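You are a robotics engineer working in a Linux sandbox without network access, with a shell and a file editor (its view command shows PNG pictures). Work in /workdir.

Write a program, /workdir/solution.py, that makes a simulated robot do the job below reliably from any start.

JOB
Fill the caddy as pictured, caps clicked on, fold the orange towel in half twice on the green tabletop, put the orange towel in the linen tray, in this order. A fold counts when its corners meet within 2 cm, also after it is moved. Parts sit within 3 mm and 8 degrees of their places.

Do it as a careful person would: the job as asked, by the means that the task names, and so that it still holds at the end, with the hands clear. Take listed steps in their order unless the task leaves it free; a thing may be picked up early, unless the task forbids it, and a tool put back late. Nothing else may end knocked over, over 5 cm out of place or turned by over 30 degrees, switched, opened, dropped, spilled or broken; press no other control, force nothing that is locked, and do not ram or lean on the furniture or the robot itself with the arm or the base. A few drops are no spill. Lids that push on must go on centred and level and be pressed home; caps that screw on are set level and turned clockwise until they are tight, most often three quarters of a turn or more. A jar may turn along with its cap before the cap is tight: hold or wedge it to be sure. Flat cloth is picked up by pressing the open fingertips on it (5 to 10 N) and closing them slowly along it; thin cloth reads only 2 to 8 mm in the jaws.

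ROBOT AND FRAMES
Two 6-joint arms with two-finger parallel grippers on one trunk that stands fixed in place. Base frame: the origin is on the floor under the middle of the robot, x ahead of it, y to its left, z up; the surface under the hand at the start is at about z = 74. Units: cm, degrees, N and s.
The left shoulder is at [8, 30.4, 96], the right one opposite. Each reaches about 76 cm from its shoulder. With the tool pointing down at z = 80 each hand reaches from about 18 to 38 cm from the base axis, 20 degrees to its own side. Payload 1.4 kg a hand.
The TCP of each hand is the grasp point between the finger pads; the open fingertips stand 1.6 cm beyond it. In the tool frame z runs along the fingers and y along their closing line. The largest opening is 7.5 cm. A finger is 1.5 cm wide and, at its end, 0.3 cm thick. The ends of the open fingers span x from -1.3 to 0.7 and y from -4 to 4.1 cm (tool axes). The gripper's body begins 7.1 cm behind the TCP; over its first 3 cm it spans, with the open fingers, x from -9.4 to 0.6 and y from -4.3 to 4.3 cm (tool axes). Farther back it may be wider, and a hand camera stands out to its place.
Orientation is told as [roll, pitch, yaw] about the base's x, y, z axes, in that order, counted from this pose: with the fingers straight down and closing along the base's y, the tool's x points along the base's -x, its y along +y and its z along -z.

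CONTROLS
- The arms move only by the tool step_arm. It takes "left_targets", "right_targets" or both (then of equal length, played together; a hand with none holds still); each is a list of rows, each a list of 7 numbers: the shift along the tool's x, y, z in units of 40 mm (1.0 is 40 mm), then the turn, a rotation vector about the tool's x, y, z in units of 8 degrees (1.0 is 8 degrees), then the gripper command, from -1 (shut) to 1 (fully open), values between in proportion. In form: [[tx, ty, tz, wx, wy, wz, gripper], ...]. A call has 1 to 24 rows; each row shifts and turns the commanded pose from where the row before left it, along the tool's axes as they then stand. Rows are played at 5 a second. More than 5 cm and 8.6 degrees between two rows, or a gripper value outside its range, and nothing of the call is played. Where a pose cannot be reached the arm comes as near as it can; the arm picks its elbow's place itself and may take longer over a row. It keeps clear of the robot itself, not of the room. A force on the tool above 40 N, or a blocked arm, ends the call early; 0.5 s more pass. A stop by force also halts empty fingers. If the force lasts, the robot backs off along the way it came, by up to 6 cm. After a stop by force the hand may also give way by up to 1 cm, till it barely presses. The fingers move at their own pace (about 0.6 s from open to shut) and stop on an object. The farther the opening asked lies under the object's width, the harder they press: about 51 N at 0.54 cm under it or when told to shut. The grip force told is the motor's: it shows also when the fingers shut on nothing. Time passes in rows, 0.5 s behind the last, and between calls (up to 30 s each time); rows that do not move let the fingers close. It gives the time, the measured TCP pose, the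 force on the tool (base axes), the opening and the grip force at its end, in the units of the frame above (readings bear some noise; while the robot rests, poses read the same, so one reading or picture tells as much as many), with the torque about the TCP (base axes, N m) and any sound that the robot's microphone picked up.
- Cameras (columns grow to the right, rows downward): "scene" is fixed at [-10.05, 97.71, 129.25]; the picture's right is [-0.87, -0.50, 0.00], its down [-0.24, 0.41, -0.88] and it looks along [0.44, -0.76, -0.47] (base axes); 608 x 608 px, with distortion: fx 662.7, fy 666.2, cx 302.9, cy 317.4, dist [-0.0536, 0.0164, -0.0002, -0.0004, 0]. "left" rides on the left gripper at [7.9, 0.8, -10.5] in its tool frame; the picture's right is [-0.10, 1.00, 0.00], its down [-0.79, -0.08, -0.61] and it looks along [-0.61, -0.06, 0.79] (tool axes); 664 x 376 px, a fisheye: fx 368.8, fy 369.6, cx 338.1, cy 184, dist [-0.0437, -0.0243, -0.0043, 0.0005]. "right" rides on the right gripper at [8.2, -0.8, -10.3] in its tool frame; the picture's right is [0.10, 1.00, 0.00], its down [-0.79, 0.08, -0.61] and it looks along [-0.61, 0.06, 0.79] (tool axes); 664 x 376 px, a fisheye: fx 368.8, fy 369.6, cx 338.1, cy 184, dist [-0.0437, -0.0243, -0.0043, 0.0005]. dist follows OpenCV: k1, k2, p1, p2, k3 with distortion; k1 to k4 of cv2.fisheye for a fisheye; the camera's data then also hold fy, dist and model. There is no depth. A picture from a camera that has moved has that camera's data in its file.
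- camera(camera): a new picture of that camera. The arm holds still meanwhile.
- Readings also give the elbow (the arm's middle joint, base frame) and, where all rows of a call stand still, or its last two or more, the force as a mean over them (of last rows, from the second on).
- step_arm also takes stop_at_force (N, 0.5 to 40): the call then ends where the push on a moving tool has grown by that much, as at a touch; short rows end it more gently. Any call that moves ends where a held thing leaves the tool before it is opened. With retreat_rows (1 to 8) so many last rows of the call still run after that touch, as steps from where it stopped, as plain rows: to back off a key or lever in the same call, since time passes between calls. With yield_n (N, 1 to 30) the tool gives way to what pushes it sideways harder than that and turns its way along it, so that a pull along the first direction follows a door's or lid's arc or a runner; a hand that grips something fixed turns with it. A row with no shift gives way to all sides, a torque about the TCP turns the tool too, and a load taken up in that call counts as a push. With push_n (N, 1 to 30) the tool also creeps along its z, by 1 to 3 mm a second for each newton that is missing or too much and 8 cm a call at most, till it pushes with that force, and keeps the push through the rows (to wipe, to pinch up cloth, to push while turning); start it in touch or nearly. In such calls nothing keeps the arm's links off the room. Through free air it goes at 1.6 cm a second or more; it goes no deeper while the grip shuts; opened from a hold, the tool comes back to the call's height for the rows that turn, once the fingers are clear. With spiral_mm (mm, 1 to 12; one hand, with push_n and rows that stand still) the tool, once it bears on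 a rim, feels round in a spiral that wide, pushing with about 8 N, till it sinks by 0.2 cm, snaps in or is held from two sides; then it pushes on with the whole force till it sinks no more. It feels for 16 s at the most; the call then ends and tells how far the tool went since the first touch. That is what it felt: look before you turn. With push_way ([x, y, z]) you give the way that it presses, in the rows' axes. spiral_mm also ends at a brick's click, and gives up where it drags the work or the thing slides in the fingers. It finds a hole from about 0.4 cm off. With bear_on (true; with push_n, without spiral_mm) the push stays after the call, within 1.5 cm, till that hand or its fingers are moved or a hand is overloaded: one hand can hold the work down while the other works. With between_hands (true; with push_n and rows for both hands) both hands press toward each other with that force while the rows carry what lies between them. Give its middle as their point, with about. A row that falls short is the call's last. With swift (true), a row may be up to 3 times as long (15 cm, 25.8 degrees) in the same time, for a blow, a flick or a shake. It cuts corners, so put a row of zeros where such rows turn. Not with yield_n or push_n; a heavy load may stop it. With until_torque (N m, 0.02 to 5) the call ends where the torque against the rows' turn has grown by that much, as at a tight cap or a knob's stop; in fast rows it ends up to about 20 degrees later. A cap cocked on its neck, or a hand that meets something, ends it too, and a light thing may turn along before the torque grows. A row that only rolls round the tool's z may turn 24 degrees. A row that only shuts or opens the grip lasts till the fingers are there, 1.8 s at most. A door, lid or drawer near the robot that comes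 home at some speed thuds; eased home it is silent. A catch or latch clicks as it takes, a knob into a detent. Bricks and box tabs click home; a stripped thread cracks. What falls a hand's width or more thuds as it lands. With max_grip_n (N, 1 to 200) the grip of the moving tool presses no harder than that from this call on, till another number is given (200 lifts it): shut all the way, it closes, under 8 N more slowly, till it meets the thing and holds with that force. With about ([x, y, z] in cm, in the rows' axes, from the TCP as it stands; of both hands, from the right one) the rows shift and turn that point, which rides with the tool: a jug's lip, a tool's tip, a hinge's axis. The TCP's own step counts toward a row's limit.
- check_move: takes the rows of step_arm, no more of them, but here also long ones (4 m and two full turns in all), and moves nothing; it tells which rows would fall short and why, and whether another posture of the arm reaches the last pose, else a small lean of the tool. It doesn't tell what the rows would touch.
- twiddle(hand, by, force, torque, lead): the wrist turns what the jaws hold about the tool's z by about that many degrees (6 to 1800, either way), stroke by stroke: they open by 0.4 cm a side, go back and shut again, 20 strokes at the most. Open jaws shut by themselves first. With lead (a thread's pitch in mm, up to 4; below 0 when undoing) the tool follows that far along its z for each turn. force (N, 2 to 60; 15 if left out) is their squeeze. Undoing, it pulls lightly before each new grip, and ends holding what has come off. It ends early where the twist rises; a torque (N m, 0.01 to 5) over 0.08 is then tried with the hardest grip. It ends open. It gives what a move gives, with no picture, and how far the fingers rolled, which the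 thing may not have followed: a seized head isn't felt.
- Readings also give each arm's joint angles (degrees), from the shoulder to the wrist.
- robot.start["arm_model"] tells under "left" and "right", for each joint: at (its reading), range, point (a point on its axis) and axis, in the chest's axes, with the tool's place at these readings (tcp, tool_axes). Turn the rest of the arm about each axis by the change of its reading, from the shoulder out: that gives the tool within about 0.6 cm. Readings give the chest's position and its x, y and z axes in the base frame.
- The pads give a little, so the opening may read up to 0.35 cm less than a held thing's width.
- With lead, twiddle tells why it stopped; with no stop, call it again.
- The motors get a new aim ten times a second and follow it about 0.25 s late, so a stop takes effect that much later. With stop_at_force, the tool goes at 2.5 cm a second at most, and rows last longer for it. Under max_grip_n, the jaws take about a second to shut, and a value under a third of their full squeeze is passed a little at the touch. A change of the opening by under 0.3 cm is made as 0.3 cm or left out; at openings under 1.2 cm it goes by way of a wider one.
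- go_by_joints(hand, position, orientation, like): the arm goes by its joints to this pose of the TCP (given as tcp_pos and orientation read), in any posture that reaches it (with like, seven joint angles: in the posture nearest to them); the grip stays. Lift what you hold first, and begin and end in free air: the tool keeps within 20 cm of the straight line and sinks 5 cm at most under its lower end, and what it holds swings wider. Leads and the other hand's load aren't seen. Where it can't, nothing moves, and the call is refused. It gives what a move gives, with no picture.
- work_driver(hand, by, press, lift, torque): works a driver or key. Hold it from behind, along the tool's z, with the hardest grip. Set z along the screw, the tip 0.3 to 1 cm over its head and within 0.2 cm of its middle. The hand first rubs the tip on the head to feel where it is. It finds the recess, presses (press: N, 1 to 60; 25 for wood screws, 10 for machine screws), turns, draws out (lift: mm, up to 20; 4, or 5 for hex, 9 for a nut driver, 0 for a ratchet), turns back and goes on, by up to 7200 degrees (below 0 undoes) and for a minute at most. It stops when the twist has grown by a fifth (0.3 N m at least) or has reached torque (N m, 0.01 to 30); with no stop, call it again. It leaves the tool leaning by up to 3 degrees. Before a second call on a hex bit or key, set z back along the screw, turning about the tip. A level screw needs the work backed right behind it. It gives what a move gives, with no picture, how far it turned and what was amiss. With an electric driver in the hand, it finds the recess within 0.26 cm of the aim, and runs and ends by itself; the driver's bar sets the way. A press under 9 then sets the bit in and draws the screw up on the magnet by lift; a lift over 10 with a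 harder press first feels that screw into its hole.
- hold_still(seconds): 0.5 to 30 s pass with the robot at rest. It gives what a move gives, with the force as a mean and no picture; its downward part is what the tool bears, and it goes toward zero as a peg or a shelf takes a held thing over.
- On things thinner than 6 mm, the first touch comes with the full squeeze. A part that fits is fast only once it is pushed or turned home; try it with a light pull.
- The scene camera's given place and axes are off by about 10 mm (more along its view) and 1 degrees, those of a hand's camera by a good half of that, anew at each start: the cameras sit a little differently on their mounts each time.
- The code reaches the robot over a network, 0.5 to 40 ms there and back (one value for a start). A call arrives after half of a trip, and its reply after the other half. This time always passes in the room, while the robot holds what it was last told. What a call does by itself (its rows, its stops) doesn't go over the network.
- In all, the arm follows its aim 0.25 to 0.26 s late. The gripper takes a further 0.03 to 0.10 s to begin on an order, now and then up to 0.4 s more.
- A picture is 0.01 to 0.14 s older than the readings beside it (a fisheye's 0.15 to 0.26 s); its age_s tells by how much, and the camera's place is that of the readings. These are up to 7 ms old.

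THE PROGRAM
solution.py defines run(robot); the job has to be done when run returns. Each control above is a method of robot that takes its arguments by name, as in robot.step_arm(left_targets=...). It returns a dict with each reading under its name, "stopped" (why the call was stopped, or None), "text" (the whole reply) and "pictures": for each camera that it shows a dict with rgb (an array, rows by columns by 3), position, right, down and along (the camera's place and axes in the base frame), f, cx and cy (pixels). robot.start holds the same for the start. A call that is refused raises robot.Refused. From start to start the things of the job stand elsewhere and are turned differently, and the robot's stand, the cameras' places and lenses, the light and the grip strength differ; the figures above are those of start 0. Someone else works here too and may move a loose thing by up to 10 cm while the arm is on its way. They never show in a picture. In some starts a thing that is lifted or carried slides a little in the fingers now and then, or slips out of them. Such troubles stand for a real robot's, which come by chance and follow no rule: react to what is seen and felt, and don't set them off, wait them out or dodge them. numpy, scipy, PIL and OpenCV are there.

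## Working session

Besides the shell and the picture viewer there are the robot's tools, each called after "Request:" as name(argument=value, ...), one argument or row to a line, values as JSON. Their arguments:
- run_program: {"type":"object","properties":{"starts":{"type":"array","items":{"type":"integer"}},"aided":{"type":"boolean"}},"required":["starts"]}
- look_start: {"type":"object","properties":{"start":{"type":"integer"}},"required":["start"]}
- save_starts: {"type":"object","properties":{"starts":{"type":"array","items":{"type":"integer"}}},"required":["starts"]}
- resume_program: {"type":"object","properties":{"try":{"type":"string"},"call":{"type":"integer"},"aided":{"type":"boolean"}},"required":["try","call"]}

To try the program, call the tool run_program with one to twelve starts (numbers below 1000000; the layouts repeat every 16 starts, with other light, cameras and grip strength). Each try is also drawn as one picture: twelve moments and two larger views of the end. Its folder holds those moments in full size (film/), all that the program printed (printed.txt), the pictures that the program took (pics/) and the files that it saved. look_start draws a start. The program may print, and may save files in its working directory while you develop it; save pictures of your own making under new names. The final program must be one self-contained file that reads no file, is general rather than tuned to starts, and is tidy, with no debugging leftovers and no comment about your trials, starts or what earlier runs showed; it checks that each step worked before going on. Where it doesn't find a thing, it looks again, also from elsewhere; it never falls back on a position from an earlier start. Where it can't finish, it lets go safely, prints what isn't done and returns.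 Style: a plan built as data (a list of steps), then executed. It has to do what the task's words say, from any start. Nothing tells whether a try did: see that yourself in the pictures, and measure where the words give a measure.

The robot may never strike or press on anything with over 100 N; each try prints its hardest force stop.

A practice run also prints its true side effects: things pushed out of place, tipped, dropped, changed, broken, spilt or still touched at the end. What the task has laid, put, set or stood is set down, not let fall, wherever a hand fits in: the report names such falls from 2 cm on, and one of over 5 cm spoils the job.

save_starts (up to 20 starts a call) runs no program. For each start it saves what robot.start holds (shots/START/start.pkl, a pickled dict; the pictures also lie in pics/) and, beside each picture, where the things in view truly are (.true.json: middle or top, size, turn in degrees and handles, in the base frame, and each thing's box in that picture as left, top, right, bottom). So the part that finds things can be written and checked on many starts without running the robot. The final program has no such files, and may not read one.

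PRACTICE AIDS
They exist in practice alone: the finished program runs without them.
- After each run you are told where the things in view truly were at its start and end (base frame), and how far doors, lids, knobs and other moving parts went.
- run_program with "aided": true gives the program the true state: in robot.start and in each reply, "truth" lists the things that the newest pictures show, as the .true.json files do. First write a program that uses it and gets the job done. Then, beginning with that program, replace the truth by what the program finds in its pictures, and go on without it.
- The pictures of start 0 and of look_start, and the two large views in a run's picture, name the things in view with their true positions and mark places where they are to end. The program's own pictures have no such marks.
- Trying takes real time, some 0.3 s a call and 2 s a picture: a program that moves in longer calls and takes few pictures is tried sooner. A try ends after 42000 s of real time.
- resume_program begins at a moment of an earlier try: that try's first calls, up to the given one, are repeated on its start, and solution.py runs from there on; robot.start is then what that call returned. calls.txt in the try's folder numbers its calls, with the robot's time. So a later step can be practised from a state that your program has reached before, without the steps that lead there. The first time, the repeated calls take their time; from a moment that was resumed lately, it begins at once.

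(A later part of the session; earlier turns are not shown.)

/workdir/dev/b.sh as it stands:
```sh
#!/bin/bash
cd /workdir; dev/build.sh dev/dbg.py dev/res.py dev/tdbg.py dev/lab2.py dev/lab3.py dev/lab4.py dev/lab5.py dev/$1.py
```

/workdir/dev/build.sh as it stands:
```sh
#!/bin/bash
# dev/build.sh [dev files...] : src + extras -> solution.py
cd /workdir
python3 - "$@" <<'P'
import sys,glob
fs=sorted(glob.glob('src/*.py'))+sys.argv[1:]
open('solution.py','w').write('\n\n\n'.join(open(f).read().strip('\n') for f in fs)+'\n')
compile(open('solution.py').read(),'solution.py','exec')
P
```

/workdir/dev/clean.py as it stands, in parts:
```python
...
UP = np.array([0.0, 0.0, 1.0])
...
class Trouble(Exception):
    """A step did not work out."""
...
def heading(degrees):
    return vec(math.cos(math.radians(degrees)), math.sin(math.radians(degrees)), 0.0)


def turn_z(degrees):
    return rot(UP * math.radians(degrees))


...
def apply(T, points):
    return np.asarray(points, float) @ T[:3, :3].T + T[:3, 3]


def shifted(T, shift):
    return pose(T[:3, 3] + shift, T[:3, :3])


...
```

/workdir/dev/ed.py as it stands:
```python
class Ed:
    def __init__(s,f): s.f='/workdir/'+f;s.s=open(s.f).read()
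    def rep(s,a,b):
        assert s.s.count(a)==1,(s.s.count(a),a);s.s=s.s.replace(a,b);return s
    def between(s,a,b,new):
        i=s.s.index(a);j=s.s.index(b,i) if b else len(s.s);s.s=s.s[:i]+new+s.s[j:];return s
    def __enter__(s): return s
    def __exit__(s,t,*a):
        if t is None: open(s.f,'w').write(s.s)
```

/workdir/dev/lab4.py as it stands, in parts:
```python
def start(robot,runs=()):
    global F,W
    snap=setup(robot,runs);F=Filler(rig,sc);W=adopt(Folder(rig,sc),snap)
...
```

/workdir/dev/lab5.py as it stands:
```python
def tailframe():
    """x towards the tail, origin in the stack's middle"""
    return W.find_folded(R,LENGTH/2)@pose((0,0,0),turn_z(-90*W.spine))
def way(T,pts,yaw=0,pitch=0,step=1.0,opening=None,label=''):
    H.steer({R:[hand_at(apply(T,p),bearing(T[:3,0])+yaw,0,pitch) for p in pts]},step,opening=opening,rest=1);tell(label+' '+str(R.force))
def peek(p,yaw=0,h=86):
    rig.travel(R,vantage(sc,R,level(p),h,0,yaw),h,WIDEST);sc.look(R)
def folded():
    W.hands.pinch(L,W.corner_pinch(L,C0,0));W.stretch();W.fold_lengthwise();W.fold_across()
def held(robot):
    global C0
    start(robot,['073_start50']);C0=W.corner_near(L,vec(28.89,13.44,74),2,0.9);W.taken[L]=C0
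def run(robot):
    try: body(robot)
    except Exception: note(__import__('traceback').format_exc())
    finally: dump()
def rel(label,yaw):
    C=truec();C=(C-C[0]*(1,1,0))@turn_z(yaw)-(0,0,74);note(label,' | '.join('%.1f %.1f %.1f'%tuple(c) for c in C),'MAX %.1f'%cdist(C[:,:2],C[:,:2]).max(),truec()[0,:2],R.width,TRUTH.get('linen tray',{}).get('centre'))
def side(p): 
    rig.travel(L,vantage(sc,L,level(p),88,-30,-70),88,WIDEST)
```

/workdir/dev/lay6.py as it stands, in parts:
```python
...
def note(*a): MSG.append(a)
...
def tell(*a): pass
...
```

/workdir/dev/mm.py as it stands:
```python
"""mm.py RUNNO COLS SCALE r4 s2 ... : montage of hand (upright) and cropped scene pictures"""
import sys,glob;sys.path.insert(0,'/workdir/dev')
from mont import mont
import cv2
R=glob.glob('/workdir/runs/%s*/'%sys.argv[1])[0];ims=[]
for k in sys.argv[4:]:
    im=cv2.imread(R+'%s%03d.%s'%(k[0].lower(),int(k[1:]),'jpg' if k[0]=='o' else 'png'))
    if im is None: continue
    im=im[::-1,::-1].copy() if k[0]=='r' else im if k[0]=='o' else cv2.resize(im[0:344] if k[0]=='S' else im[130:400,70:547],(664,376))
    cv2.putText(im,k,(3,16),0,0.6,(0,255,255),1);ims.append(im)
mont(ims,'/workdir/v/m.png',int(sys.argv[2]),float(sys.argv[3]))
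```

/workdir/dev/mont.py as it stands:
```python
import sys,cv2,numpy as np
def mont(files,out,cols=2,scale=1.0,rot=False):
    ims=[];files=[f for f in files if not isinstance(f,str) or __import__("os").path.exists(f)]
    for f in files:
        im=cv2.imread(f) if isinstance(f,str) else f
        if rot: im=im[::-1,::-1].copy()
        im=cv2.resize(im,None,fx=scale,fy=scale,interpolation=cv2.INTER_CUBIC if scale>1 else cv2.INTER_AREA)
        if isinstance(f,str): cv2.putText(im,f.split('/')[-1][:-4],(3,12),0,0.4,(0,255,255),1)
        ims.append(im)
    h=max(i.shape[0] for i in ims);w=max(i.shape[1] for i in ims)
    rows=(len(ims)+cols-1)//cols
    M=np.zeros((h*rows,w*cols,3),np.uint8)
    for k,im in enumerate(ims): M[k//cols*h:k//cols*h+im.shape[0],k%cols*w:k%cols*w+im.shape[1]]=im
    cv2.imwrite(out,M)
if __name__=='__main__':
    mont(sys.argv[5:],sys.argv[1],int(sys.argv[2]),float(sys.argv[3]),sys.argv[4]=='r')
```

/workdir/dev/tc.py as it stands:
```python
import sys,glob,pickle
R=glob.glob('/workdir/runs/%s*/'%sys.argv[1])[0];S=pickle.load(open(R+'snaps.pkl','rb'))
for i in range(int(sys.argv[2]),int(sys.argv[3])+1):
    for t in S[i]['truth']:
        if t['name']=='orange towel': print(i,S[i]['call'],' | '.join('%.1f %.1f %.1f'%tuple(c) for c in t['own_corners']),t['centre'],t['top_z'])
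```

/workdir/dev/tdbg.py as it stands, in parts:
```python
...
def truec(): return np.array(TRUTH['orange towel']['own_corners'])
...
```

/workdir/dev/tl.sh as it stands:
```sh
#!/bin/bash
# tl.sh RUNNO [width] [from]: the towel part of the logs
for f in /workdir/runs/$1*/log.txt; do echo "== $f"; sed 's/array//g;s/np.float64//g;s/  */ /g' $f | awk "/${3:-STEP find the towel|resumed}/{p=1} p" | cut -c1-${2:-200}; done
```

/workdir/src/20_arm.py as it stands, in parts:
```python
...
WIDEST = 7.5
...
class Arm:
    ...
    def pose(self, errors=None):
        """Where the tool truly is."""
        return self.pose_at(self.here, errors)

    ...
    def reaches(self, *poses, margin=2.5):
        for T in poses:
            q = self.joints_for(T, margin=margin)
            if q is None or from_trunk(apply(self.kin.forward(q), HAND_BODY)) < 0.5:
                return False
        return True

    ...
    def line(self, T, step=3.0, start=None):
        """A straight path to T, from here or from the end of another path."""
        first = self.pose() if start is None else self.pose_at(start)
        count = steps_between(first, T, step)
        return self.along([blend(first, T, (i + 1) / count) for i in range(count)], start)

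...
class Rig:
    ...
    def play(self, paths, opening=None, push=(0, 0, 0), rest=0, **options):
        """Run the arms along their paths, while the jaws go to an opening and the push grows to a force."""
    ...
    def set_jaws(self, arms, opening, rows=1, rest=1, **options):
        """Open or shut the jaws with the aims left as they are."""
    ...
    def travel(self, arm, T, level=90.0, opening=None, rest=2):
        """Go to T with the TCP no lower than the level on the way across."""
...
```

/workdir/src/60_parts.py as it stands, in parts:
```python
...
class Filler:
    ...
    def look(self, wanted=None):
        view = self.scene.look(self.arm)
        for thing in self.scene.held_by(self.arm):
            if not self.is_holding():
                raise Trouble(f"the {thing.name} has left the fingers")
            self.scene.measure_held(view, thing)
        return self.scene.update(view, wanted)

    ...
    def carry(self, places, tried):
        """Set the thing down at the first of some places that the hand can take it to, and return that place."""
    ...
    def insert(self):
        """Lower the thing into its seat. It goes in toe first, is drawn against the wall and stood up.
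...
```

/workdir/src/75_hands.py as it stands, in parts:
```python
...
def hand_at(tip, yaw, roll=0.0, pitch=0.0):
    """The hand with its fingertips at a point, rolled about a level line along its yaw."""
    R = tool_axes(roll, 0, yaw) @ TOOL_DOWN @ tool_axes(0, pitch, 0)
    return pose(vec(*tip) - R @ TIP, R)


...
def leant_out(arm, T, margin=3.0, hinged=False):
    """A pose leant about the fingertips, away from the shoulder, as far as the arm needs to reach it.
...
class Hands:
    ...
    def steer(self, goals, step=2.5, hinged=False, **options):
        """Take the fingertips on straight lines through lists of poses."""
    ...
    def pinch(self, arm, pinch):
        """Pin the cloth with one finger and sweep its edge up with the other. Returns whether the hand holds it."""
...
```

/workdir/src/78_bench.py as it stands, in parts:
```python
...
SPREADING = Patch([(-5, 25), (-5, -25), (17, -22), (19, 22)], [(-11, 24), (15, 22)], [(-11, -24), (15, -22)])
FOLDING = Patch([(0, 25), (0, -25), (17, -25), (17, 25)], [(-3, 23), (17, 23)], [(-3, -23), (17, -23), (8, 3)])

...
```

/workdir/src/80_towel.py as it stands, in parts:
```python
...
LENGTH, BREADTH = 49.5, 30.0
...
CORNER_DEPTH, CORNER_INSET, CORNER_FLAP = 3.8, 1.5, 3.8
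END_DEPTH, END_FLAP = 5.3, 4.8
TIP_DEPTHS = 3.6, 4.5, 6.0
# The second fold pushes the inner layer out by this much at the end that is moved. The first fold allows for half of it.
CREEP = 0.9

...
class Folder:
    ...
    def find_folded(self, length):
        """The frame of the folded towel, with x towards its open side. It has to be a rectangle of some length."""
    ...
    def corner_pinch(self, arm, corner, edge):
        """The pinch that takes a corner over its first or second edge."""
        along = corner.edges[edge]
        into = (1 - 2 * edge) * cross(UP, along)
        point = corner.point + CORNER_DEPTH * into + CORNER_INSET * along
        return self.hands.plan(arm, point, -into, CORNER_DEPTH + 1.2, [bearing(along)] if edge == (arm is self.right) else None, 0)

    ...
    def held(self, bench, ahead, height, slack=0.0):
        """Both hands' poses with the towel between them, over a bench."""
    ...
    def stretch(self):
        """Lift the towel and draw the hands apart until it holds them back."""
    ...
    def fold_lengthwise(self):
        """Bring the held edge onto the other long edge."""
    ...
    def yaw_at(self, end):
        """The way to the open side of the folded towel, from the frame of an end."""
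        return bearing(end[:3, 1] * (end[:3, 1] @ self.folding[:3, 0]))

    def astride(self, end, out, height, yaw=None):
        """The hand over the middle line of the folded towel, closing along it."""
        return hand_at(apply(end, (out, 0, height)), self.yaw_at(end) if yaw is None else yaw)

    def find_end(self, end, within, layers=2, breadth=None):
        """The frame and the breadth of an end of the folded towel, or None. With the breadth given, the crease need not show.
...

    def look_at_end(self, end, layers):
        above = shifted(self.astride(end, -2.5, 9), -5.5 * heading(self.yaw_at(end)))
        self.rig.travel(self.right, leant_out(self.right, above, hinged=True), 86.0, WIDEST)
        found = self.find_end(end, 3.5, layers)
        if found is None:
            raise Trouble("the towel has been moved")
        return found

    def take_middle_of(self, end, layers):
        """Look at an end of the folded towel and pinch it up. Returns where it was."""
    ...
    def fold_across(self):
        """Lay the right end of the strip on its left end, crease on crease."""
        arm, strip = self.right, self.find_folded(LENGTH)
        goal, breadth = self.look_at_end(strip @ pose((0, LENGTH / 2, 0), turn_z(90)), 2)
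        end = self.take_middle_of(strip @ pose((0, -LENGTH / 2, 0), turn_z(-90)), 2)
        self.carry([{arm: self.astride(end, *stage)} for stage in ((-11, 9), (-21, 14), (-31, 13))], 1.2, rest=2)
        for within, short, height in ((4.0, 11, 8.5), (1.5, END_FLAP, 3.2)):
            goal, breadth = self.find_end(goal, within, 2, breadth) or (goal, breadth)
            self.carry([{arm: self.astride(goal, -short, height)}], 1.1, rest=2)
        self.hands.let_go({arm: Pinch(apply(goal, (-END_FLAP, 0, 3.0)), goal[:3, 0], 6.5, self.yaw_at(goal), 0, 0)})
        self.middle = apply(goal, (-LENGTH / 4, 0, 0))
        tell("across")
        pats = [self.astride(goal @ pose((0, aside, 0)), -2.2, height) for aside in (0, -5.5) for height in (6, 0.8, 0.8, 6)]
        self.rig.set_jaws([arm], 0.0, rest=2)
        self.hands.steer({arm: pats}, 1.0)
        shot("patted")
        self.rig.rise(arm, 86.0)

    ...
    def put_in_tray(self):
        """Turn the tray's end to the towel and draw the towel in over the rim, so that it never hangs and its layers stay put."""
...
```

View /workdir/v/m.png

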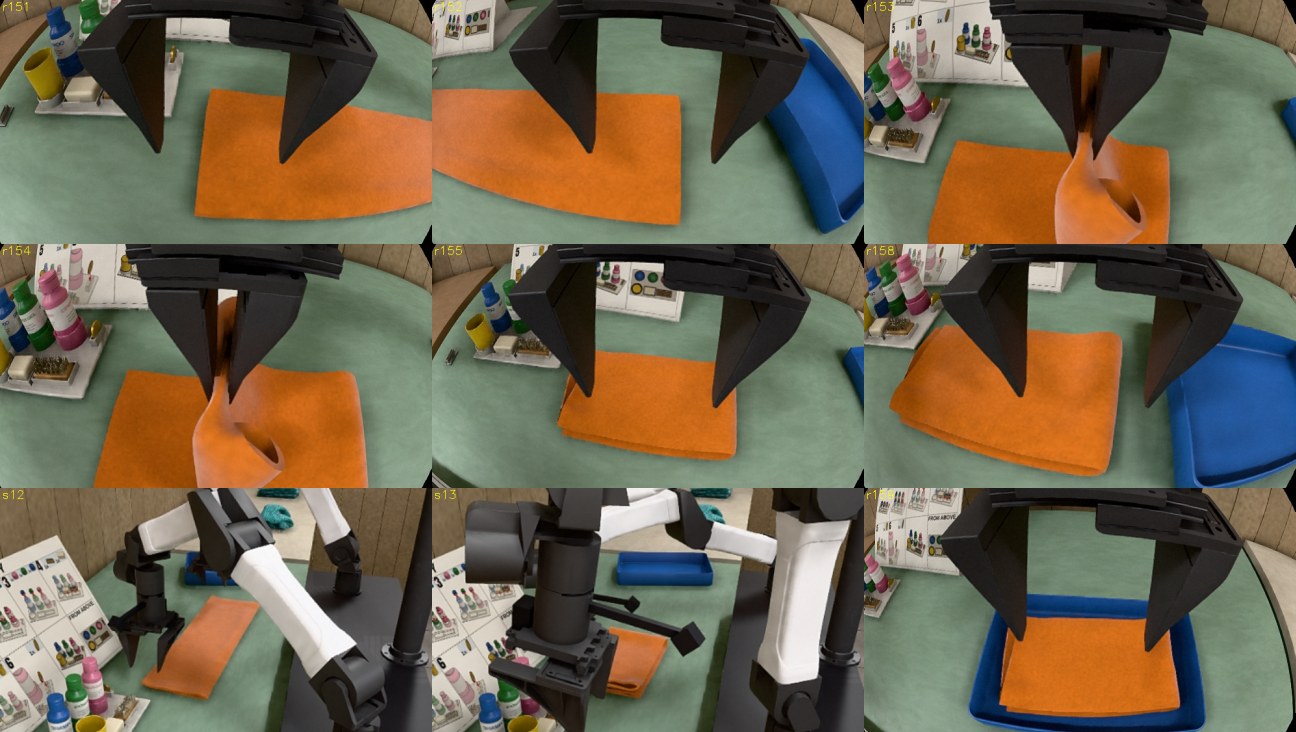

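```bash
cd /workdir
cat > dev/lab6.py <<'EOF'
def along(label,G):
    C=truec();order=np.argsort(TD['z0']);x=(C-TD['C0'])@G[:3,:3]
    low=[i for i in order if TD['left'][i]];top=[i for i in order[::-1] if not TD['left'][i]];o=(C-TD['C0'][low[0]]*(1,1,0))@G[:3,:3]-(0,0,74)
    note('%-22s'%label,' | '.join('%5.1f %4.1f %4.1f'%tuple(o[i]) for i in low+top),'MAX %.1f'%cdist(C[:,:2],C[:,:2]).max(),R.width,R.force[2])
def mark():
    global TD
    C=truec();TD=dict(C0=C,z0=C[:,2],left=C[:,1]>C[:,1].mean())
def pinned(goal,short,h,roll,opening=7.0):
    for r in range(roll,60,2):
        T=hand_at(apply(goal,(-short,0,h)),W.yaw_at(goal),r)
        if R.reaches(T,T@pose((0,opening/2,0)),shifted(T@pose((0,opening/2,0)),3*UP),margin=2.5): return T,r
EOF
cat > dev/e48.py <<'EOF'
def body(robot):
    start(robot,['081_start64','081_start70','078_start50']);arm=R;mark()
    strip=W.find_folded(LENGTH)
    goal, breadth = W.look_at_end(strip @ pose((0, LENGTH / 2, 0), turn_z(90)), 2);G=goal
    end = W.take_middle_of(strip @ pose((0, -LENGTH / 2, 0), turn_z(-90)), 2);along('pinched',G)
    W.carry([{arm: W.astride(end, *stage)} for stage in ((-10, 9), (-20, 16), (-31, 16.5))], 1.2, rest=2);along('high',G)
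    goal, breadth = W.find_end(goal, 4.0, 2, breadth) or (goal, breadth)
    W.carry([{arm: W.astride(goal, -11,12)}], 1.1, rest=2);along('11',G)
    goal, breadth = W.find_end(goal, 2.5, 2, breadth) or (goal, breadth)
    T,r=pinned(goal,5.3,1.2,10)
    W.carry([{arm: shifted(T,goal[:3,:3]@(-1.7,0,5.8))}], 1.1, rest=2);along('7 roll %d'%r,G)
    goal, breadth = W.find_end(goal, 2.5, 2, breadth) or (goal, breadth)
    T,r=pinned(goal,5.3,1.2,10)
    W.carry([{arm: shifted(T,2*UP)},{arm:T}], 0.7);rig.play({arm:[arm.goal]*2},push=-3*UP,rest=1);along('down',G)
    W.find_end(goal, 2.5, 2, breadth)
    rig.play({arm:arm.along([T@pose((0,w/2,0)) for w in np.linspace(0,7,11)[1:]])},7.0,-3*UP,rest=4);along('open',G);sc.look(R)
    rig.play({arm:[arm.goal]+arm.line(shifted(T@pose((0,3.5,0)),3*UP),0.7,arm.goal)},rest=3);along('up',G);sc.look(R)
    H.steer({arm:[W.astride(goal,-2.2,7)]});rig.set_jaws([arm], 0.0, rest=2)
    H.steer({arm:[W.astride(goal @ pose((0, aside, 0)), -2.2, height) for aside in (0, -5.5) for height in (6, 0.8, 0.8, 6)]},1.0);along('patted',G);sc.look(R)
EOF
sed -i 's#dev/lab5.py#dev/lab5.py dev/lab6.py#' dev/b.sh; dev/b.sh e48
```

```text
(no output)
```

Request:
resume_program(
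  try="078_start50",
  call=513,
  aided=true,
)

```text
start 50: the program ran to its end; ended at 978 s after 30 calls; force stops 0; side effects: none; picture: runs/082_start50/film.png
truly, at the start (base frame, cm): shampoo bottle middle [30.0, 36.7, 79.1], turned -24.0 degrees; shower gel bottle middle [41.6, -1.2, 79.1], turned 56.0 degrees; conditioner bottle middle [23.8, 22.1, 79.1], turned -7.0 degrees; tooth mug middle [32.0, 49.7, 77.5], turned -137.0 degrees; guest soap middle [34.2, 7.7, 75.1], turned 158.0 degrees; small nail brush middle [37.7, 32.1, 75.2], turned 124.0 degrees; shower coin middle [45.4, 11.8, 75.8], turned -110.0 degrees; blue bottle cap middle [33.5, 42.7, 75.0], turned -45.0 degrees; green bottle cap middle [35.9, 16.7, 75.0], turned -14.0 degrees; pink bottle cap middle [27.6, 28.6, 75.0], turned 55.0 degrees; orange towel middle [43.0, -15.5, 76.2], its own corners [[39.0, -11.4, 74.2], [54.1, -17.4, 74.3], [50.9, -25.7, 75.2], [30.7, -9.9, 74.3]], 25% lying open; green tabletop top [52.0, -11.0, 74.0], turned 90.0 degrees; kit basket top [50.5, -45.3, 74.4], turned -84.0 degrees; token holder middle [45.6, 11.7, 74.7], turned -110.0 degrees; shower caddy middle [50.0, 26.5, 75.7], turned -90.0 degrees; leaflet middle [70.8, 21.8, 87.3], turned -82.0 degrees
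truly, at the end (base frame, cm): shampoo bottle middle [53.2, 33.7, 79.9], turned -34.0 degrees; shower gel bottle middle [53.2, 27.6, 79.9], turned 86.0 degrees; conditioner bottle middle [53.3, 21.3, 79.9], turned -9.0 degrees; tooth mug middle [46.9, 34.3, 78.3], turned -156.0 degrees; guest soap middle [46.8, 28.2, 75.9], turned -90.0 degrees; small nail brush middle [46.8, 21.5, 76.1], turned -90.0 degrees; shower coin middle [53.4, 16.8, 76.1], turned -90.0 degrees; blue bottle cap middle [53.2, 33.7, 84.9], turned -6.0 degrees; green bottle cap middle [53.2, 27.6, 84.9], turned -4.0 degrees; pink bottle cap middle [53.3, 21.3, 84.9], turned 95.0 degrees; orange towel middle [36.1, 2.3, 75.2], its own corners [[40.6, 14.9, 74.3], [40.7, 14.3, 76.4], [39.4, 15.4, 75.4], [40.7, 15.2, 75.4]], 27% lying open; green tabletop top [52.0, -11.0, 74.0], turned 90.0 degrees; shower caddy middle [49.9, 26.5, 75.7], turned -90.0 degrees; token holder middle [41.6, 43.2, 74.7], turned -110.0 degrees; leaflet middle [70.8, 21.8, 87.3], turned -82.0 degrees
```

```bash
cd /workdir; dev/tl.sh 082 170 | grep -v " end \["; python3 dev/mm.py 082 3 0.65 r3 r4 r5 r6 r7 r8 r9
```

```text
== /workdir/runs/082_start50/log.txt
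 [-1 c0] resumed 078_start50 7 0.009999999999999787
 [0 c515] rectangle [38.63 -8.19 74. ] [ 0.17 -0.99 0. ] (52.147430383318294, 16.174292255875304) 0.8159959831529027
 [2 c519] pinched right [ 42.08 -27.47] 10 0 0.84
 [2 c519] pinched -1.2 0.0 0.3 | -1.0 -0.0 1.6 | -46.2 0.9 3.1 | -47.2 2.3 0.9 MAX 46.2 0.84 -2.4
 [2 c519] high -1.2 0.0 0.3 | -1.0 -0.0 1.6 | -19.9 0.3 17.8 | -21.2 1.3 16.2 MAX 20.2 0.84 -1.7
 [3 c527] 11 -1.2 0.0 0.3 | -1.0 -0.0 1.6 | -13.1 1.0 13.1 | -14.4 1.9 11.6 MAX 13.5 0.84 -0.9
 [4 c529] 7 roll 10 -1.2 0.0 0.3 | -1.0 -0.0 1.6 | -9.9 1.0 7.9 | -11.1 2.1 6.2 MAX 10.3 0.8 1.6
 [5 c531] down -1.1 -0.0 0.3 | -0.9 -0.1 1.5 | -7.1 1.1 3.7 | -8.4 1.8 3.0 MAX 7.7 0.8 6.6
 [6 c534] open -1.8 0.0 0.3 | -1.6 -0.1 1.4 | -1.1 1.2 1.5 | -8.2 1.6 4.2 MAX 7.1 6.99 7.2
 [7 c536] up -1.6 -0.0 0.3 | -1.4 -0.2 1.4 | -0.9 1.1 1.4 | -2.6 0.3 3.1 MAX 1.8 6.99 -2.4
 [8 c538] patted -1.4 0.6 0.3 | -1.1 0.5 1.4 | -0.7 1.7 1.4 | -2.0 0.6 2.4 MAX 1.7 0.0 -2.4
```

View /workdir/v/m.png

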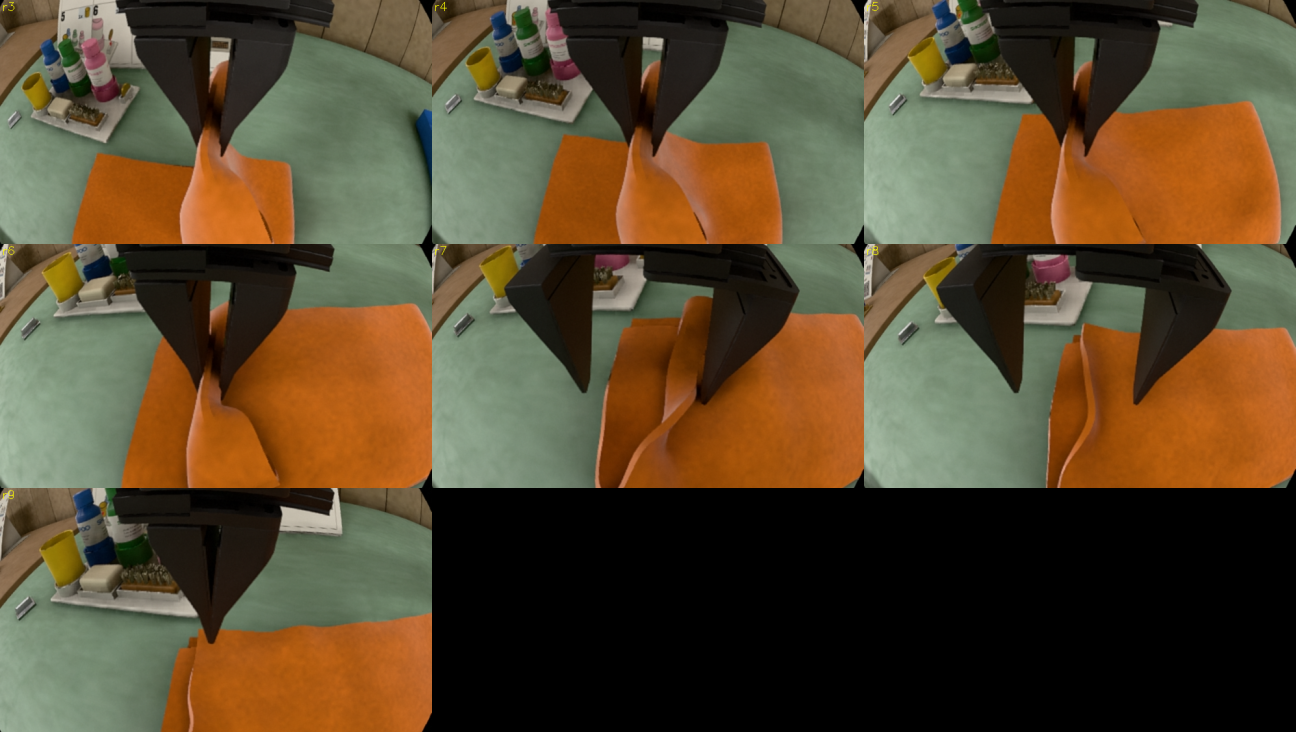

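Request:
resume_program(
  try="081_start64",
  call=583,
  aided=true,
)

```text
start 64: the program ran to its end; ended at 1110 s after 30 calls; force stops 0; side effects: none; picture: runs/083_start64/film.png
truly, at the start (base frame, cm): shampoo bottle middle [19.2, 56.8, 79.1], turned -134.0 degrees; shower gel bottle middle [36.9, 20.3, 79.1], turned 151.0 degrees; conditioner bottle middle [21.8, 31.2, 79.1], turned 36.0 degrees; tooth mug middle [19.0, 41.0, 77.5], turned -3.0 degrees; guest soap middle [34.1, 50.4, 75.1], turned -88.0 degrees; small nail brush middle [27.1, 49.6, 75.2], turned 32.0 degrees; shower coin middle [28.3, 24.3, 75.8], turned -100.0 degrees; blue bottle cap middle [29.1, 12.2, 75.0], turned 49.0 degrees; green bottle cap middle [44.3, 18.5, 75.0], turned 83.0 degrees; pink bottle cap middle [27.5, 37.0, 75.0], turned 96.0 degrees; orange towel middle [40.3, -12.3, 76.0], its own corners [[39.9, -6.4, 74.2], [48.2, -20.5, 74.3], [40.5, -25.2, 75.0], [33.3, 2.5, 74.3]], 26% lying open; green tabletop top [47.0, -1.0, 74.0], turned 90.0 degrees; kit basket top [37.0, -36.2, 74.4], turned -98.0 degrees; token holder middle [28.5, 24.2, 74.7], turned -100.0 degrees; linen tray middle [37.0, -36.2, 76.2], turned -98.0 degrees; shower caddy middle [45.0, 36.5, 75.7], turned -90.0 degrees
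truly, at the end (base frame, cm): shampoo bottle middle [48.3, 43.8, 79.9], turned -163.0 degrees; shower gel bottle middle [48.3, 37.5, 79.9], turned 171.0 degrees; conditioner bottle middle [48.3, 31.4, 79.9], turned 77.0 degrees; tooth mug middle [41.9, 44.3, 78.3], turned -11.0 degrees; guest soap middle [41.8, 38.2, 75.9], turned -89.0 degrees; small nail brush middle [41.8, 31.5, 76.1], turned 90.0 degrees; shower coin middle [48.4, 26.9, 76.1], turned -90.0 degrees; blue bottle cap middle [48.3, 43.8, 84.9], turned 111.0 degrees; green bottle cap middle [48.3, 37.5, 84.9], turned 103.0 degrees; pink bottle cap middle [48.3, 31.4, 84.9], turned 86.0 degrees; orange towel middle [44.9, 9.5, 75.2], its own corners [[51.3, 20.5, 74.8], [52.4, 22.9, 75.3], [52.7, 20.3, 76.0], [51.4, 20.3, 74.3]], 27% lying open; green tabletop top [47.0, -1.0, 74.0], turned 90.0 degrees; kit basket top [37.3, -45.0, 74.4], turned -98.0 degrees; leaflet middle [67.0, 27.1, 87.3], turned -92.0 degrees; shower caddy middle [45.0, 36.5, 75.7], turned -90.0 degrees; token holder middle [38.8, 53.4, 74.7], turned -100.0 degrees
```

```bash
cd /workdir; dev/tl.sh 083 170 | grep -v " end \["; python3 dev/mm.py 083 3 0.65 r3 r4 r5 r6 r7 r8 r9
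```

```text
== /workdir/runs/083_start64/log.txt
 [-1 c0] resumed 081_start64 156 0.014142135623733162
 [0 c585] rectangle [43.14 -4. 74. ] [0.01 1. 0. ] (52.451864799490856, 16.53109472178358) 0.8554507423750233
 [2 c589] pinched right [ 42.66 -23.85] -1 0 0.86
 [2 c589] pinched -1.5 -0.0 0.7 | -1.2 0.1 1.3 | -47.4 -0.2 3.6 | -47.1 0.0 2.7 MAX 46.2 0.86 -1.3
 [2 c589] high -1.5 -0.0 0.7 | -1.2 0.1 1.3 | -21.8 1.2 18.4 | -20.9 0.5 16.9 MAX 20.6 0.84 0.0
 [3 c597] 11 -1.5 -0.0 0.7 | -1.2 0.1 1.3 | -14.5 1.3 13.7 | -13.7 0.5 12.3 MAX 13.4 0.84 -1.0
 [4 c599] 7 roll 36 -1.5 -0.0 0.7 | -1.2 0.1 1.3 | -10.4 -0.3 7.0 | -9.5 -0.4 6.0 MAX 9.2 0.8 0.9
 [5 c601] down -1.4 -0.1 0.6 | -1.2 -0.0 1.2 | -7.9 -0.8 3.5 | -7.2 -0.7 3.0 MAX 6.7 0.8 8.3
 [6 c604] open -1.6 -0.1 0.3 | -1.4 -0.0 0.8 | 1.0 -1.1 1.4 | -1.5 -1.1 2.8 MAX 2.8 6.99 6.3
 [7 c606] up -1.4 0.5 0.3 | -1.2 0.6 0.8 | 1.2 -0.4 1.3 | -1.2 -0.6 2.0 MAX 2.8 7.01 -0.9
 [8 c608] patted -0.4 -0.6 0.3 | -0.2 -0.5 0.8 | 2.2 -1.6 1.3 | -0.4 -1.9 2.0 MAX 2.8 0.0 -1.8
```

View /workdir/v/m.png

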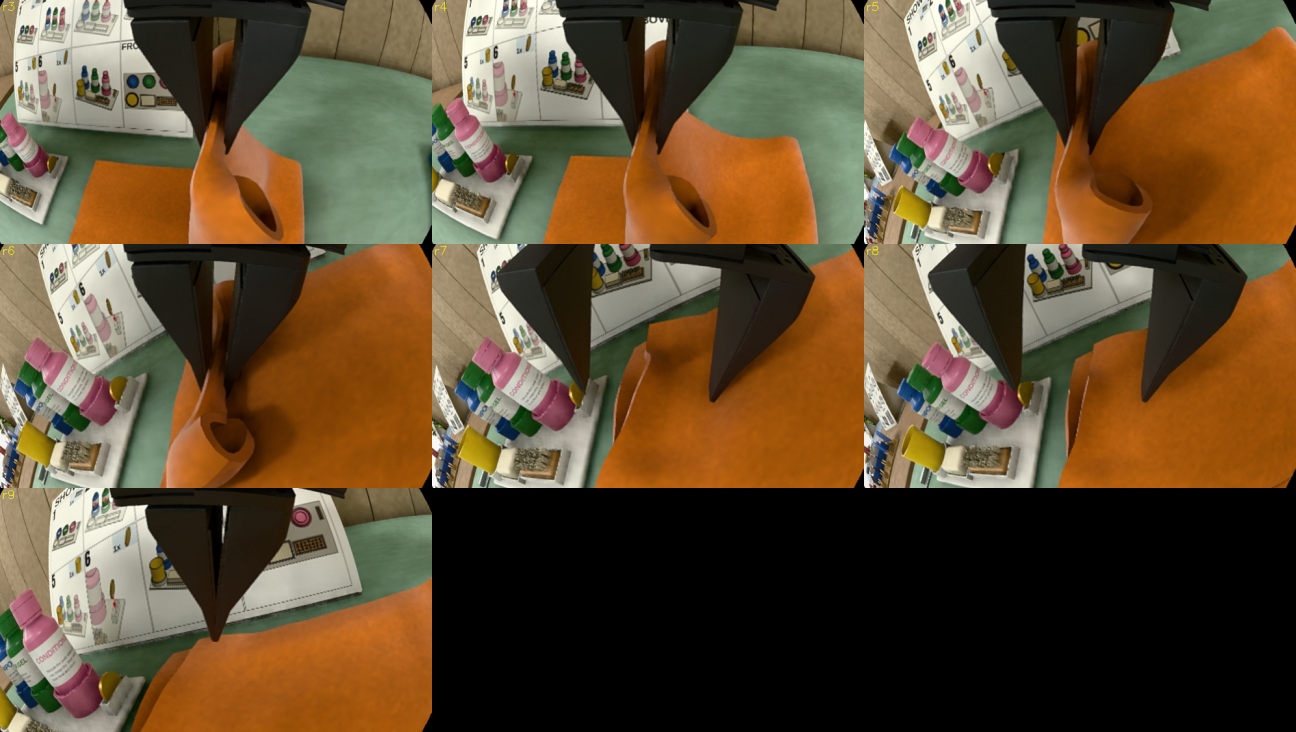

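```bash
cd /workdir
python3 - <<'EOF'
import sys;sys.path.insert(0,'dev')
from ed import Ed
with Ed('src/80_towel.py') as e:
    e.rep("((-11, 9), (-21, 14), (-31, 13))","((-10, 9), (-20, 16), (-31, 16.5))")
    e.rep('''        for within, short, height in ((4.0, 11, 8.5), (1.5, END_FLAP, 3.2)):
            goal, breadth = self.find_end(goal, within, 2, breadth) or (goal, breadth)
            self.carry([{arm: self.astride(goal, -short, height)}], 1.1, rest=2)
''','''        for within, stages in ((4.0, [(-11, 12)]), (1.5, [(-7, 7), (-END_FLAP, 3.2)])):
            goal, breadth = self.find_end(goal, within, 2, breadth) or (goal, breadth)
            self.carry([{arm: self.astride(goal, *stage)} for stage in stages], 1.1, rest=2)
            tell("on the way")
''')
    e.rep("END_DEPTH, END_FLAP = 5.3, 4.8","END_DEPTH, END_FLAP = 5.5, 6.3")
    e.rep("CREEP = 0.9","CREEP = 2.3")
    e.rep('''    def look_at_end(self, end, layers):
        above = shifted(self.astride(end, -2.5, 9), -5.5 * heading(self.yaw_at(end)))
        self.rig.travel(self.right, leant_out(self.right, above, hinged=True), 86.0, WIDEST)
        found = self.find_end(end, 3.5, layers)
        if found is None:
            raise Trouble("the towel has been moved")
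        return found
''','''    def look_at_end(self, end, layers):
        for back in (6.5, 10):
            above = shifted(self.astride(end, -2.5, 9), -back * heading(self.yaw_at(end)))
            self.rig.travel(self.right, leant_out(self.right, above, hinged=True), 86.0, WIDEST)
            found = self.find_end(end, 3.5, layers)
            if found:
                return found
        raise Trouble("the towel has been moved")
''')
with Ed('src/78_bench.py') as e:
    e.rep("(17, -23), (8, 3)])","(17, -23), (9, 18)])")
EOF
cat > dev/e49.py <<'EOF'
def body(robot):
    start(robot,['081_start64','081_start70','078_start50']);mark();G=W.folding@pose((0,0,0),turn_z(90))
    globals()['tell']=lambda l='':along(l,G)
    W.fold_across();W.put_in_tray()
EOF
dev/b.sh e49
```

```text
(no output)
```

Request:
resume_program(
  try="081_start64",
  call=583,
  aided=true,
)

```text
start 64: the program ran to its end; ended at 1163 s after 50 calls; force stops 0; side effects: none; picture: runs/084_start64/film.png
truly, at the start (base frame, cm): shampoo bottle middle [19.2, 56.8, 79.1], turned -134.0 degrees; shower gel bottle middle [36.9, 20.3, 79.1], turned 151.0 degrees; conditioner bottle middle [21.8, 31.2, 79.1], turned 36.0 degrees; tooth mug middle [19.0, 41.0, 77.5], turned -3.0 degrees; guest soap middle [34.1, 50.4, 75.1], turned -88.0 degrees; small nail brush middle [27.1, 49.6, 75.2], turned 32.0 degrees; shower coin middle [28.3, 24.3, 75.8], turned -100.0 degrees; blue bottle cap middle [29.1, 12.2, 75.0], turned 49.0 degrees; green bottle cap middle [44.3, 18.5, 75.0], turned 83.0 degrees; pink bottle cap middle [27.5, 37.0, 75.0], turned 96.0 degrees; orange towel middle [40.3, -12.3, 76.0], its own corners [[39.9, -6.4, 74.2], [48.2, -20.5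, 74.3], [40.5, -25.2, 75.0], [33.3, 2.5, 74.3]], 26% lying open; green tabletop top [47.0, -1.0, 74.0], turned 90.0 degrees; kit basket top [37.0, -36.2, 74.4], turned -98.0 degrees; token holder middle [28.5, 24.2, 74.7], turned -100.0 degrees; linen tray middle [37.0, -36.2, 76.2], turned -98.0 degrees; shower caddy middle [45.0, 36.5, 75.7], turned -90.0 degrees
truly, at the end (base frame, cm): shampoo bottle middle [48.3, 43.8, 79.9], turned -163.0 degrees; shower gel bottle middle [48.3, 37.5, 79.9], turned 171.0 degrees; conditioner bottle middle [48.3, 31.4, 79.9], turned 77.0 degrees; tooth mug middle [41.9, 44.3, 78.3], turned -11.0 degrees; guest soap middle [41.8, 38.2, 75.9], turned -89.0 degrees; small nail brush middle [41.8, 31.5, 76.1], turned 90.0 degrees; shower coin middle [48.4, 26.9, 76.1], turned -90.0 degrees; blue bottle cap middle [48.3, 43.8, 84.9], turned 111.0 degrees; green bottle cap middle [48.3, 37.5, 84.9], turned 103.0 degrees; pink bottle cap middle [48.3, 31.4, 84.9], turned 86.0 degrees; orange towel middle [46.2, -25.5, 75.6], its own corners [[52.4, -13.2, 75.4], [53.0, -12.6, 76.0], [53.2, -14.5, 76.5], [52.5, -13.4, 74.9]], 26% lying open; green tabletop top [47.0, -1.0, 74.0], turned 90.0 degrees; kit basket top [46.1, -26.2, 74.4], turned -179.0 degrees; linen tray middle [46.1, -26.2, 76.2], turned -179.0 degrees; token holder middle [38.8, 53.4, 74.7], turned -100.0 degrees; shower caddy middle [45.0, 36.5, 75.7], turned -90.0 degrees
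```

```bash
cd /workdir; dev/tl.sh 084 170; cat > dev/e46.py <<'EOF'
def body(robot):
    held(robot);W.hands.pinch(L,W.corner_pinch(L,C0,0));W.stretch();W.fold_lengthwise();rel('once',-80)
    mark();G=W.folding@pose((0,0,0),turn_z(90));globals()['tell']=lambda l='':along(l,G)
    W.fold_across();W.put_in_tray()
EOF
dev/b.sh e46
```

```text
== /workdir/runs/084_start64/log.txt
 [-1 c0] resumed 081_start64 156 0.0
 [0 c585] rectangle [43.14 -4. 74. ] [0.01 1. 0. ] (52.44738643975582, 16.52419220574957) 0.8529964897397925
 [1 c587] end [43.39 20.75] [(60, ([1.41, 1.68, 1.73])), (33, ([15.02, 15.08, 15.21])), (34, ([-0.53, -0.45, -0.42]))]
 [2 c589] end [ 42.89 -28.75] [(60, ([0.36, 0.39, 0.45])), (34, ([15.03, 15.38, 15.44])), (33, ([-0.32, -0.25, -0.14]))]
 [2 c589] pinched right [ 42.69 -23.63] -1 0 0.82
 [3 c597] end [42.95 22.44] [(61, ([-2.03, -1.72, -1.63])), (65, ([11.48, 15.54, 15.68])), (65, ([-4.05, 0.01, 0.15]))]
 [3 c597] on the way -1.6 -0.0 0.7 | -1.3 0.1 1.3 | -14.3 1.2 13.5 | -13.6 0.6 12.1 MAX 13.0 0.8 -1.1
 [4 c599] end [42.95 20.71] [(61, ([-0.18, 0.08, 0.18])), (34, ([15.58, 15.68, 15.81])), (34, ([0.05, 0.15, 0.28]))]
 [4 c599] on the way -1.6 -0.0 0.7 | -1.3 0.1 1.3 | -9.5 0.9 6.4 | -8.9 0.3 5.0 MAX 8.2 0.8 1.5
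 [4 c599] across -1.5 -0.0 0.5 | -1.2 0.1 1.1 | 0.0 -0.1 1.7 | -2.3 -0.3 2.1 MAX 2.3 6.52 -0.6
 [4 c599] s0 patted -1.0 -0.4 0.4 | -0.7 -0.4 1.0 | 0.5 -0.7 1.5 | -1.8 -1.0 2.1 MAX 2.3 0.0 -2.0
 [5 c609] rectangle [44.75 8. 74. ] [0. 1. 0.] (27.3, 18.8) 0.8933442444080741
 [6 c611] tray [ 35.48 -45.62] -9.229204314004619 [ 44.75 -26.38] -90.0 [37.3, -45.0, 76.2]
 [6 c611] tray wall 0.29
 [7 c619] tray [ 44.48 -26.62] -89.28550230460603 [ 44.75 -26.38] -90.0 [46.1, -26.2, 76.2]
 [8 c621] end [44.75 -4.38] [(60, ([0.46, 0.51, 0.59])), (34, ([14.24, 14.34, 14.57])), (34, ([-2.1 , -2.06, -1.99]))]
 [8 c621] pinched right [42.69 0.62] 0 0 0.97
 [8 c621] spine -1.5 -0.3 0.4 | -1.2 -0.3 1.0 | -0.2 -0.6 1.5 | -2.5 -0.9 2.1 MAX 2.3 0.97 -0.8
 [8 c621] s1 in tray -34.1 -1.7 0.9 | -33.9 -1.6 1.4 | -33.3 -2.2 2.0 | -35.2 -2.4 2.5 MAX 1.9 5.51 -2.0
 [9 c633] lying [-14.11 -8.35 0. ] [12.92 9.48 0. ]
```

Request:
resume_program(
  try="073_start50",
  call=486,
  aided=true,
)

```text
start 50: the program ran to its end; ended at 1028 s after 73 calls; force stops 0; side effects: none; picture: runs/085_start50/film.png
truly, at the start (base frame, cm): shampoo bottle middle [30.0, 36.7, 79.1], turned -24.0 degrees; shower gel bottle middle [41.6, -1.2, 79.1], turned 56.0 degrees; conditioner bottle middle [23.8, 22.1, 79.1], turned -7.0 degrees; tooth mug middle [32.0, 49.7, 77.5], turned -137.0 degrees; guest soap middle [34.2, 7.7, 75.1], turned 158.0 degrees; small nail brush middle [37.7, 32.1, 75.2], turned 124.0 degrees; shower coin middle [45.4, 11.8, 75.8], turned -110.0 degrees; blue bottle cap middle [33.5, 42.7, 75.0], turned -45.0 degrees; green bottle cap middle [35.9, 16.7, 75.0], turned -14.0 degrees; pink bottle cap middle [27.6, 28.6, 75.0], turned 55.0 degrees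; orange towel middle [43.0, -15.5, 76.2], its own corners [[39.0, -11.4, 74.2], [54.1, -17.4, 74.3], [50.9, -25.7, 75.2], [30.7, -9.9, 74.3]], 25% lying open; green tabletop top [52.0, -11.0, 74.0], turned 90.0 degrees; kit basket top [50.5, -45.3, 74.4], turned -84.0 degrees; token holder middle [45.6, 11.7, 74.7], turned -110.0 degrees; shower caddy middle [50.0, 26.5, 75.7], turned -90.0 degrees; leaflet middle [70.8, 21.8, 87.3], turned -82.0 degrees
truly, at the end (base frame, cm): shampoo bottle middle [53.2, 33.7, 79.9], turned -34.0 degrees; shower gel bottle middle [53.2, 27.6, 79.9], turned 86.0 degrees; conditioner bottle middle [53.3, 21.3, 79.9], turned -9.0 degrees; tooth mug middle [46.9, 34.3, 78.3], turned -156.0 degrees; guest soap middle [46.8, 28.2, 75.9], turned -90.0 degrees; small nail brush middle [46.8, 21.5, 76.1], turned -90.0 degrees; shower coin middle [53.4, 16.8, 76.1], turned -90.0 degrees; blue bottle cap middle [53.2, 33.7, 84.9], turned -6.0 degrees; green bottle cap middle [53.2, 27.6, 84.9], turned -4.0 degrees; pink bottle cap middle [53.3, 21.3, 84.9], turned 95.0 degrees; orange towel middle [44.2, -31.0, 75.6], its own corners [[48.3, -17.9, 74.7], [48.1, -18.4, 76.7], [47.0, -17.3, 76.0], [47.7, -17.5, 75.8]], 26% lying open; green tabletop top [52.0, -11.0, 74.0], turned 90.0 degrees; kit basket top [44.5, -31.3, 74.4], turned -167.0 degrees; linen tray middle [44.5, -31.3, 76.2], turned -167.0 degrees; token holder middle [41.6, 43.2, 74.7], turned -110.0 degrees; shower caddy middle [49.9, 26.5, 75.7], turned -90.0 degrees
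```

```bash
cd /workdir; dev/tl.sh 085 170 | grep -vE "corners|tray"
```

```text
== /workdir/runs/085_start50/log.txt
 [-1 c0] resumed 073_start50 137 0.031622776601681994
 [0 c487] pinched left [32.38 11.84] -91 0 0.42
 [0 c487] span 49.78664901284404 46.860299484242596
 [0 c487] s0 hang 43.6 18.2 77.8 | 50.0 -30.7 77.0 | 49.4 -30.4 104.1 | 41.9 17.0 103.7 sides 49.3 27.1 48.0 26.0 open 0.11 L 41.8 16.3 103.9 0.42 R 49.9 -29.5 103.7 0.42
 [0 c487] s1 back 40.6 16.5 74.3 | 49.4 -31.8 74.3 | 38.4 -33.1 81.3 | 31.8 14.4 80.9 sides 49.1 13.1 48.0 11.2 open 0.57 L 31.7 13.3 81.0 0.42 R 39.0 -32.1 80.8 0.42
 [4 c504] there 40.9 16.6 74.3 | 49.3 -31.7 74.3 | 45.2 -30.5 76.5 | 36.9 16.8 75.8 sides 49.0 4.8 48.0 4.3 open 0.52 L 36.8 15.8 75.8 0.42 R 45.7 -29.4 76.0 0.42
 [4 c504] s2 folded 41.0 16.7 74.3 | 49.4 -31.7 74.3 | 48.5 -30.8 75.2 | 40.6 17.7 75.4 sides 49.1 1.6 49.1 1.5 open 0.52 L 38.8 17.8 78.6 6.0 R 48.8 -29.5 78.7 5.97
 [4 c504] once 0.0 0.0 0.3 | 49.1 -0.1 0.3 | 48.1 -0.9 1.2 | -1.1 -0.2 1.4 MAX 50.2 [41. 16.7] 5.97 [50.2, -54.2, 76.2]
 [5 c511] rectangle [38.61 -7.59 74. ] [ 0.18 -0.98 0. ] (52.22888730027399, 16.08646191125405) 0.829586105369879
 [6 c513] end [34.2 16.76] [(61, ([0.2 , 0.45, 0.62])), (34, ([14.73, 14.94, 15.07])), (34, ([-0.22, -0.09, -0.04]))]
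 [7 c515] end [ 43.01 -31.95] [(66, ([0.38, 0.49, 0.6 ])), (35, ([14.59, 14.72, 14.85])), (34, ([-0.09, -0.03, 0.02]))]
 [7 c515] pinched right [ 42.09 -27.03] 10 0 0.72
 [8 c523] end [34.04 17.19] [(61, ([-1.32, -1.19, -1.06])), (34, ([14.5 , 14.56, 14.62])), (34, ([-0.53, -0.47, -0.42]))]
 [8 c523] on the way -1.2 0.0 0.3 | -0.4 0.3 1.5 | -11.6 1.3 14.0 | -14.5 2.5 12.3 MAX 14.3 0.72 -1.1
 [9 c525] end [33.79 15.94] [(60, ([-0.29, -0.12, 0.07])), (34, ([15.05, 15.2 , 15.24])), (34, ([0.01, 0.16, 0.21]))]
 [9 c525] on the way -1.3 0.0 0.3 | -0.5 0.3 1.5 | -7.0 0.9 5.2 | -9.5 1.5 3.2 MAX 9.1 0.72 1.5
 [9 c525] across -1.3 0.4 0.3 | -0.6 0.7 1.4 | -0.3 1.6 1.8 | -1.7 1.0 3.3 MAX 1.5 6.5 -1.2
 [9 c525] s3 patted -1.4 0.9 0.3 | -0.5 1.1 1.2 | -0.3 1.9 1.6 | -1.6 1.0 2.2 MAX 1.6 0.0 -0.1
 [10 c535] rectangle [37.13 2.8 74. ] [ 0.23 -0.97 0. ] (26.496281815025533, 17.18513511526701) 0.8339881832643649
 [13 c547] end [40. -9.23] [(101, ([-0.07, 0.31, 0.41])), (34, ([15.08, 15.12, 15.16])), (34, ([-0.79, -0.66, -0.59]))]
 [13 c547] pinched right [38.15 -4.34] 13 0 0.99
 [13 c547] spine -1.6 0.9 0.3 | -0.7 1.1 1.2 | -0.6 1.9 1.6 | -1.9 1.1 2.2 MAX 1.6 0.99 -0.4
 [14 c559] lying [-13.75 -8.09 0. ] [13.52 9.1 0. ]
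```

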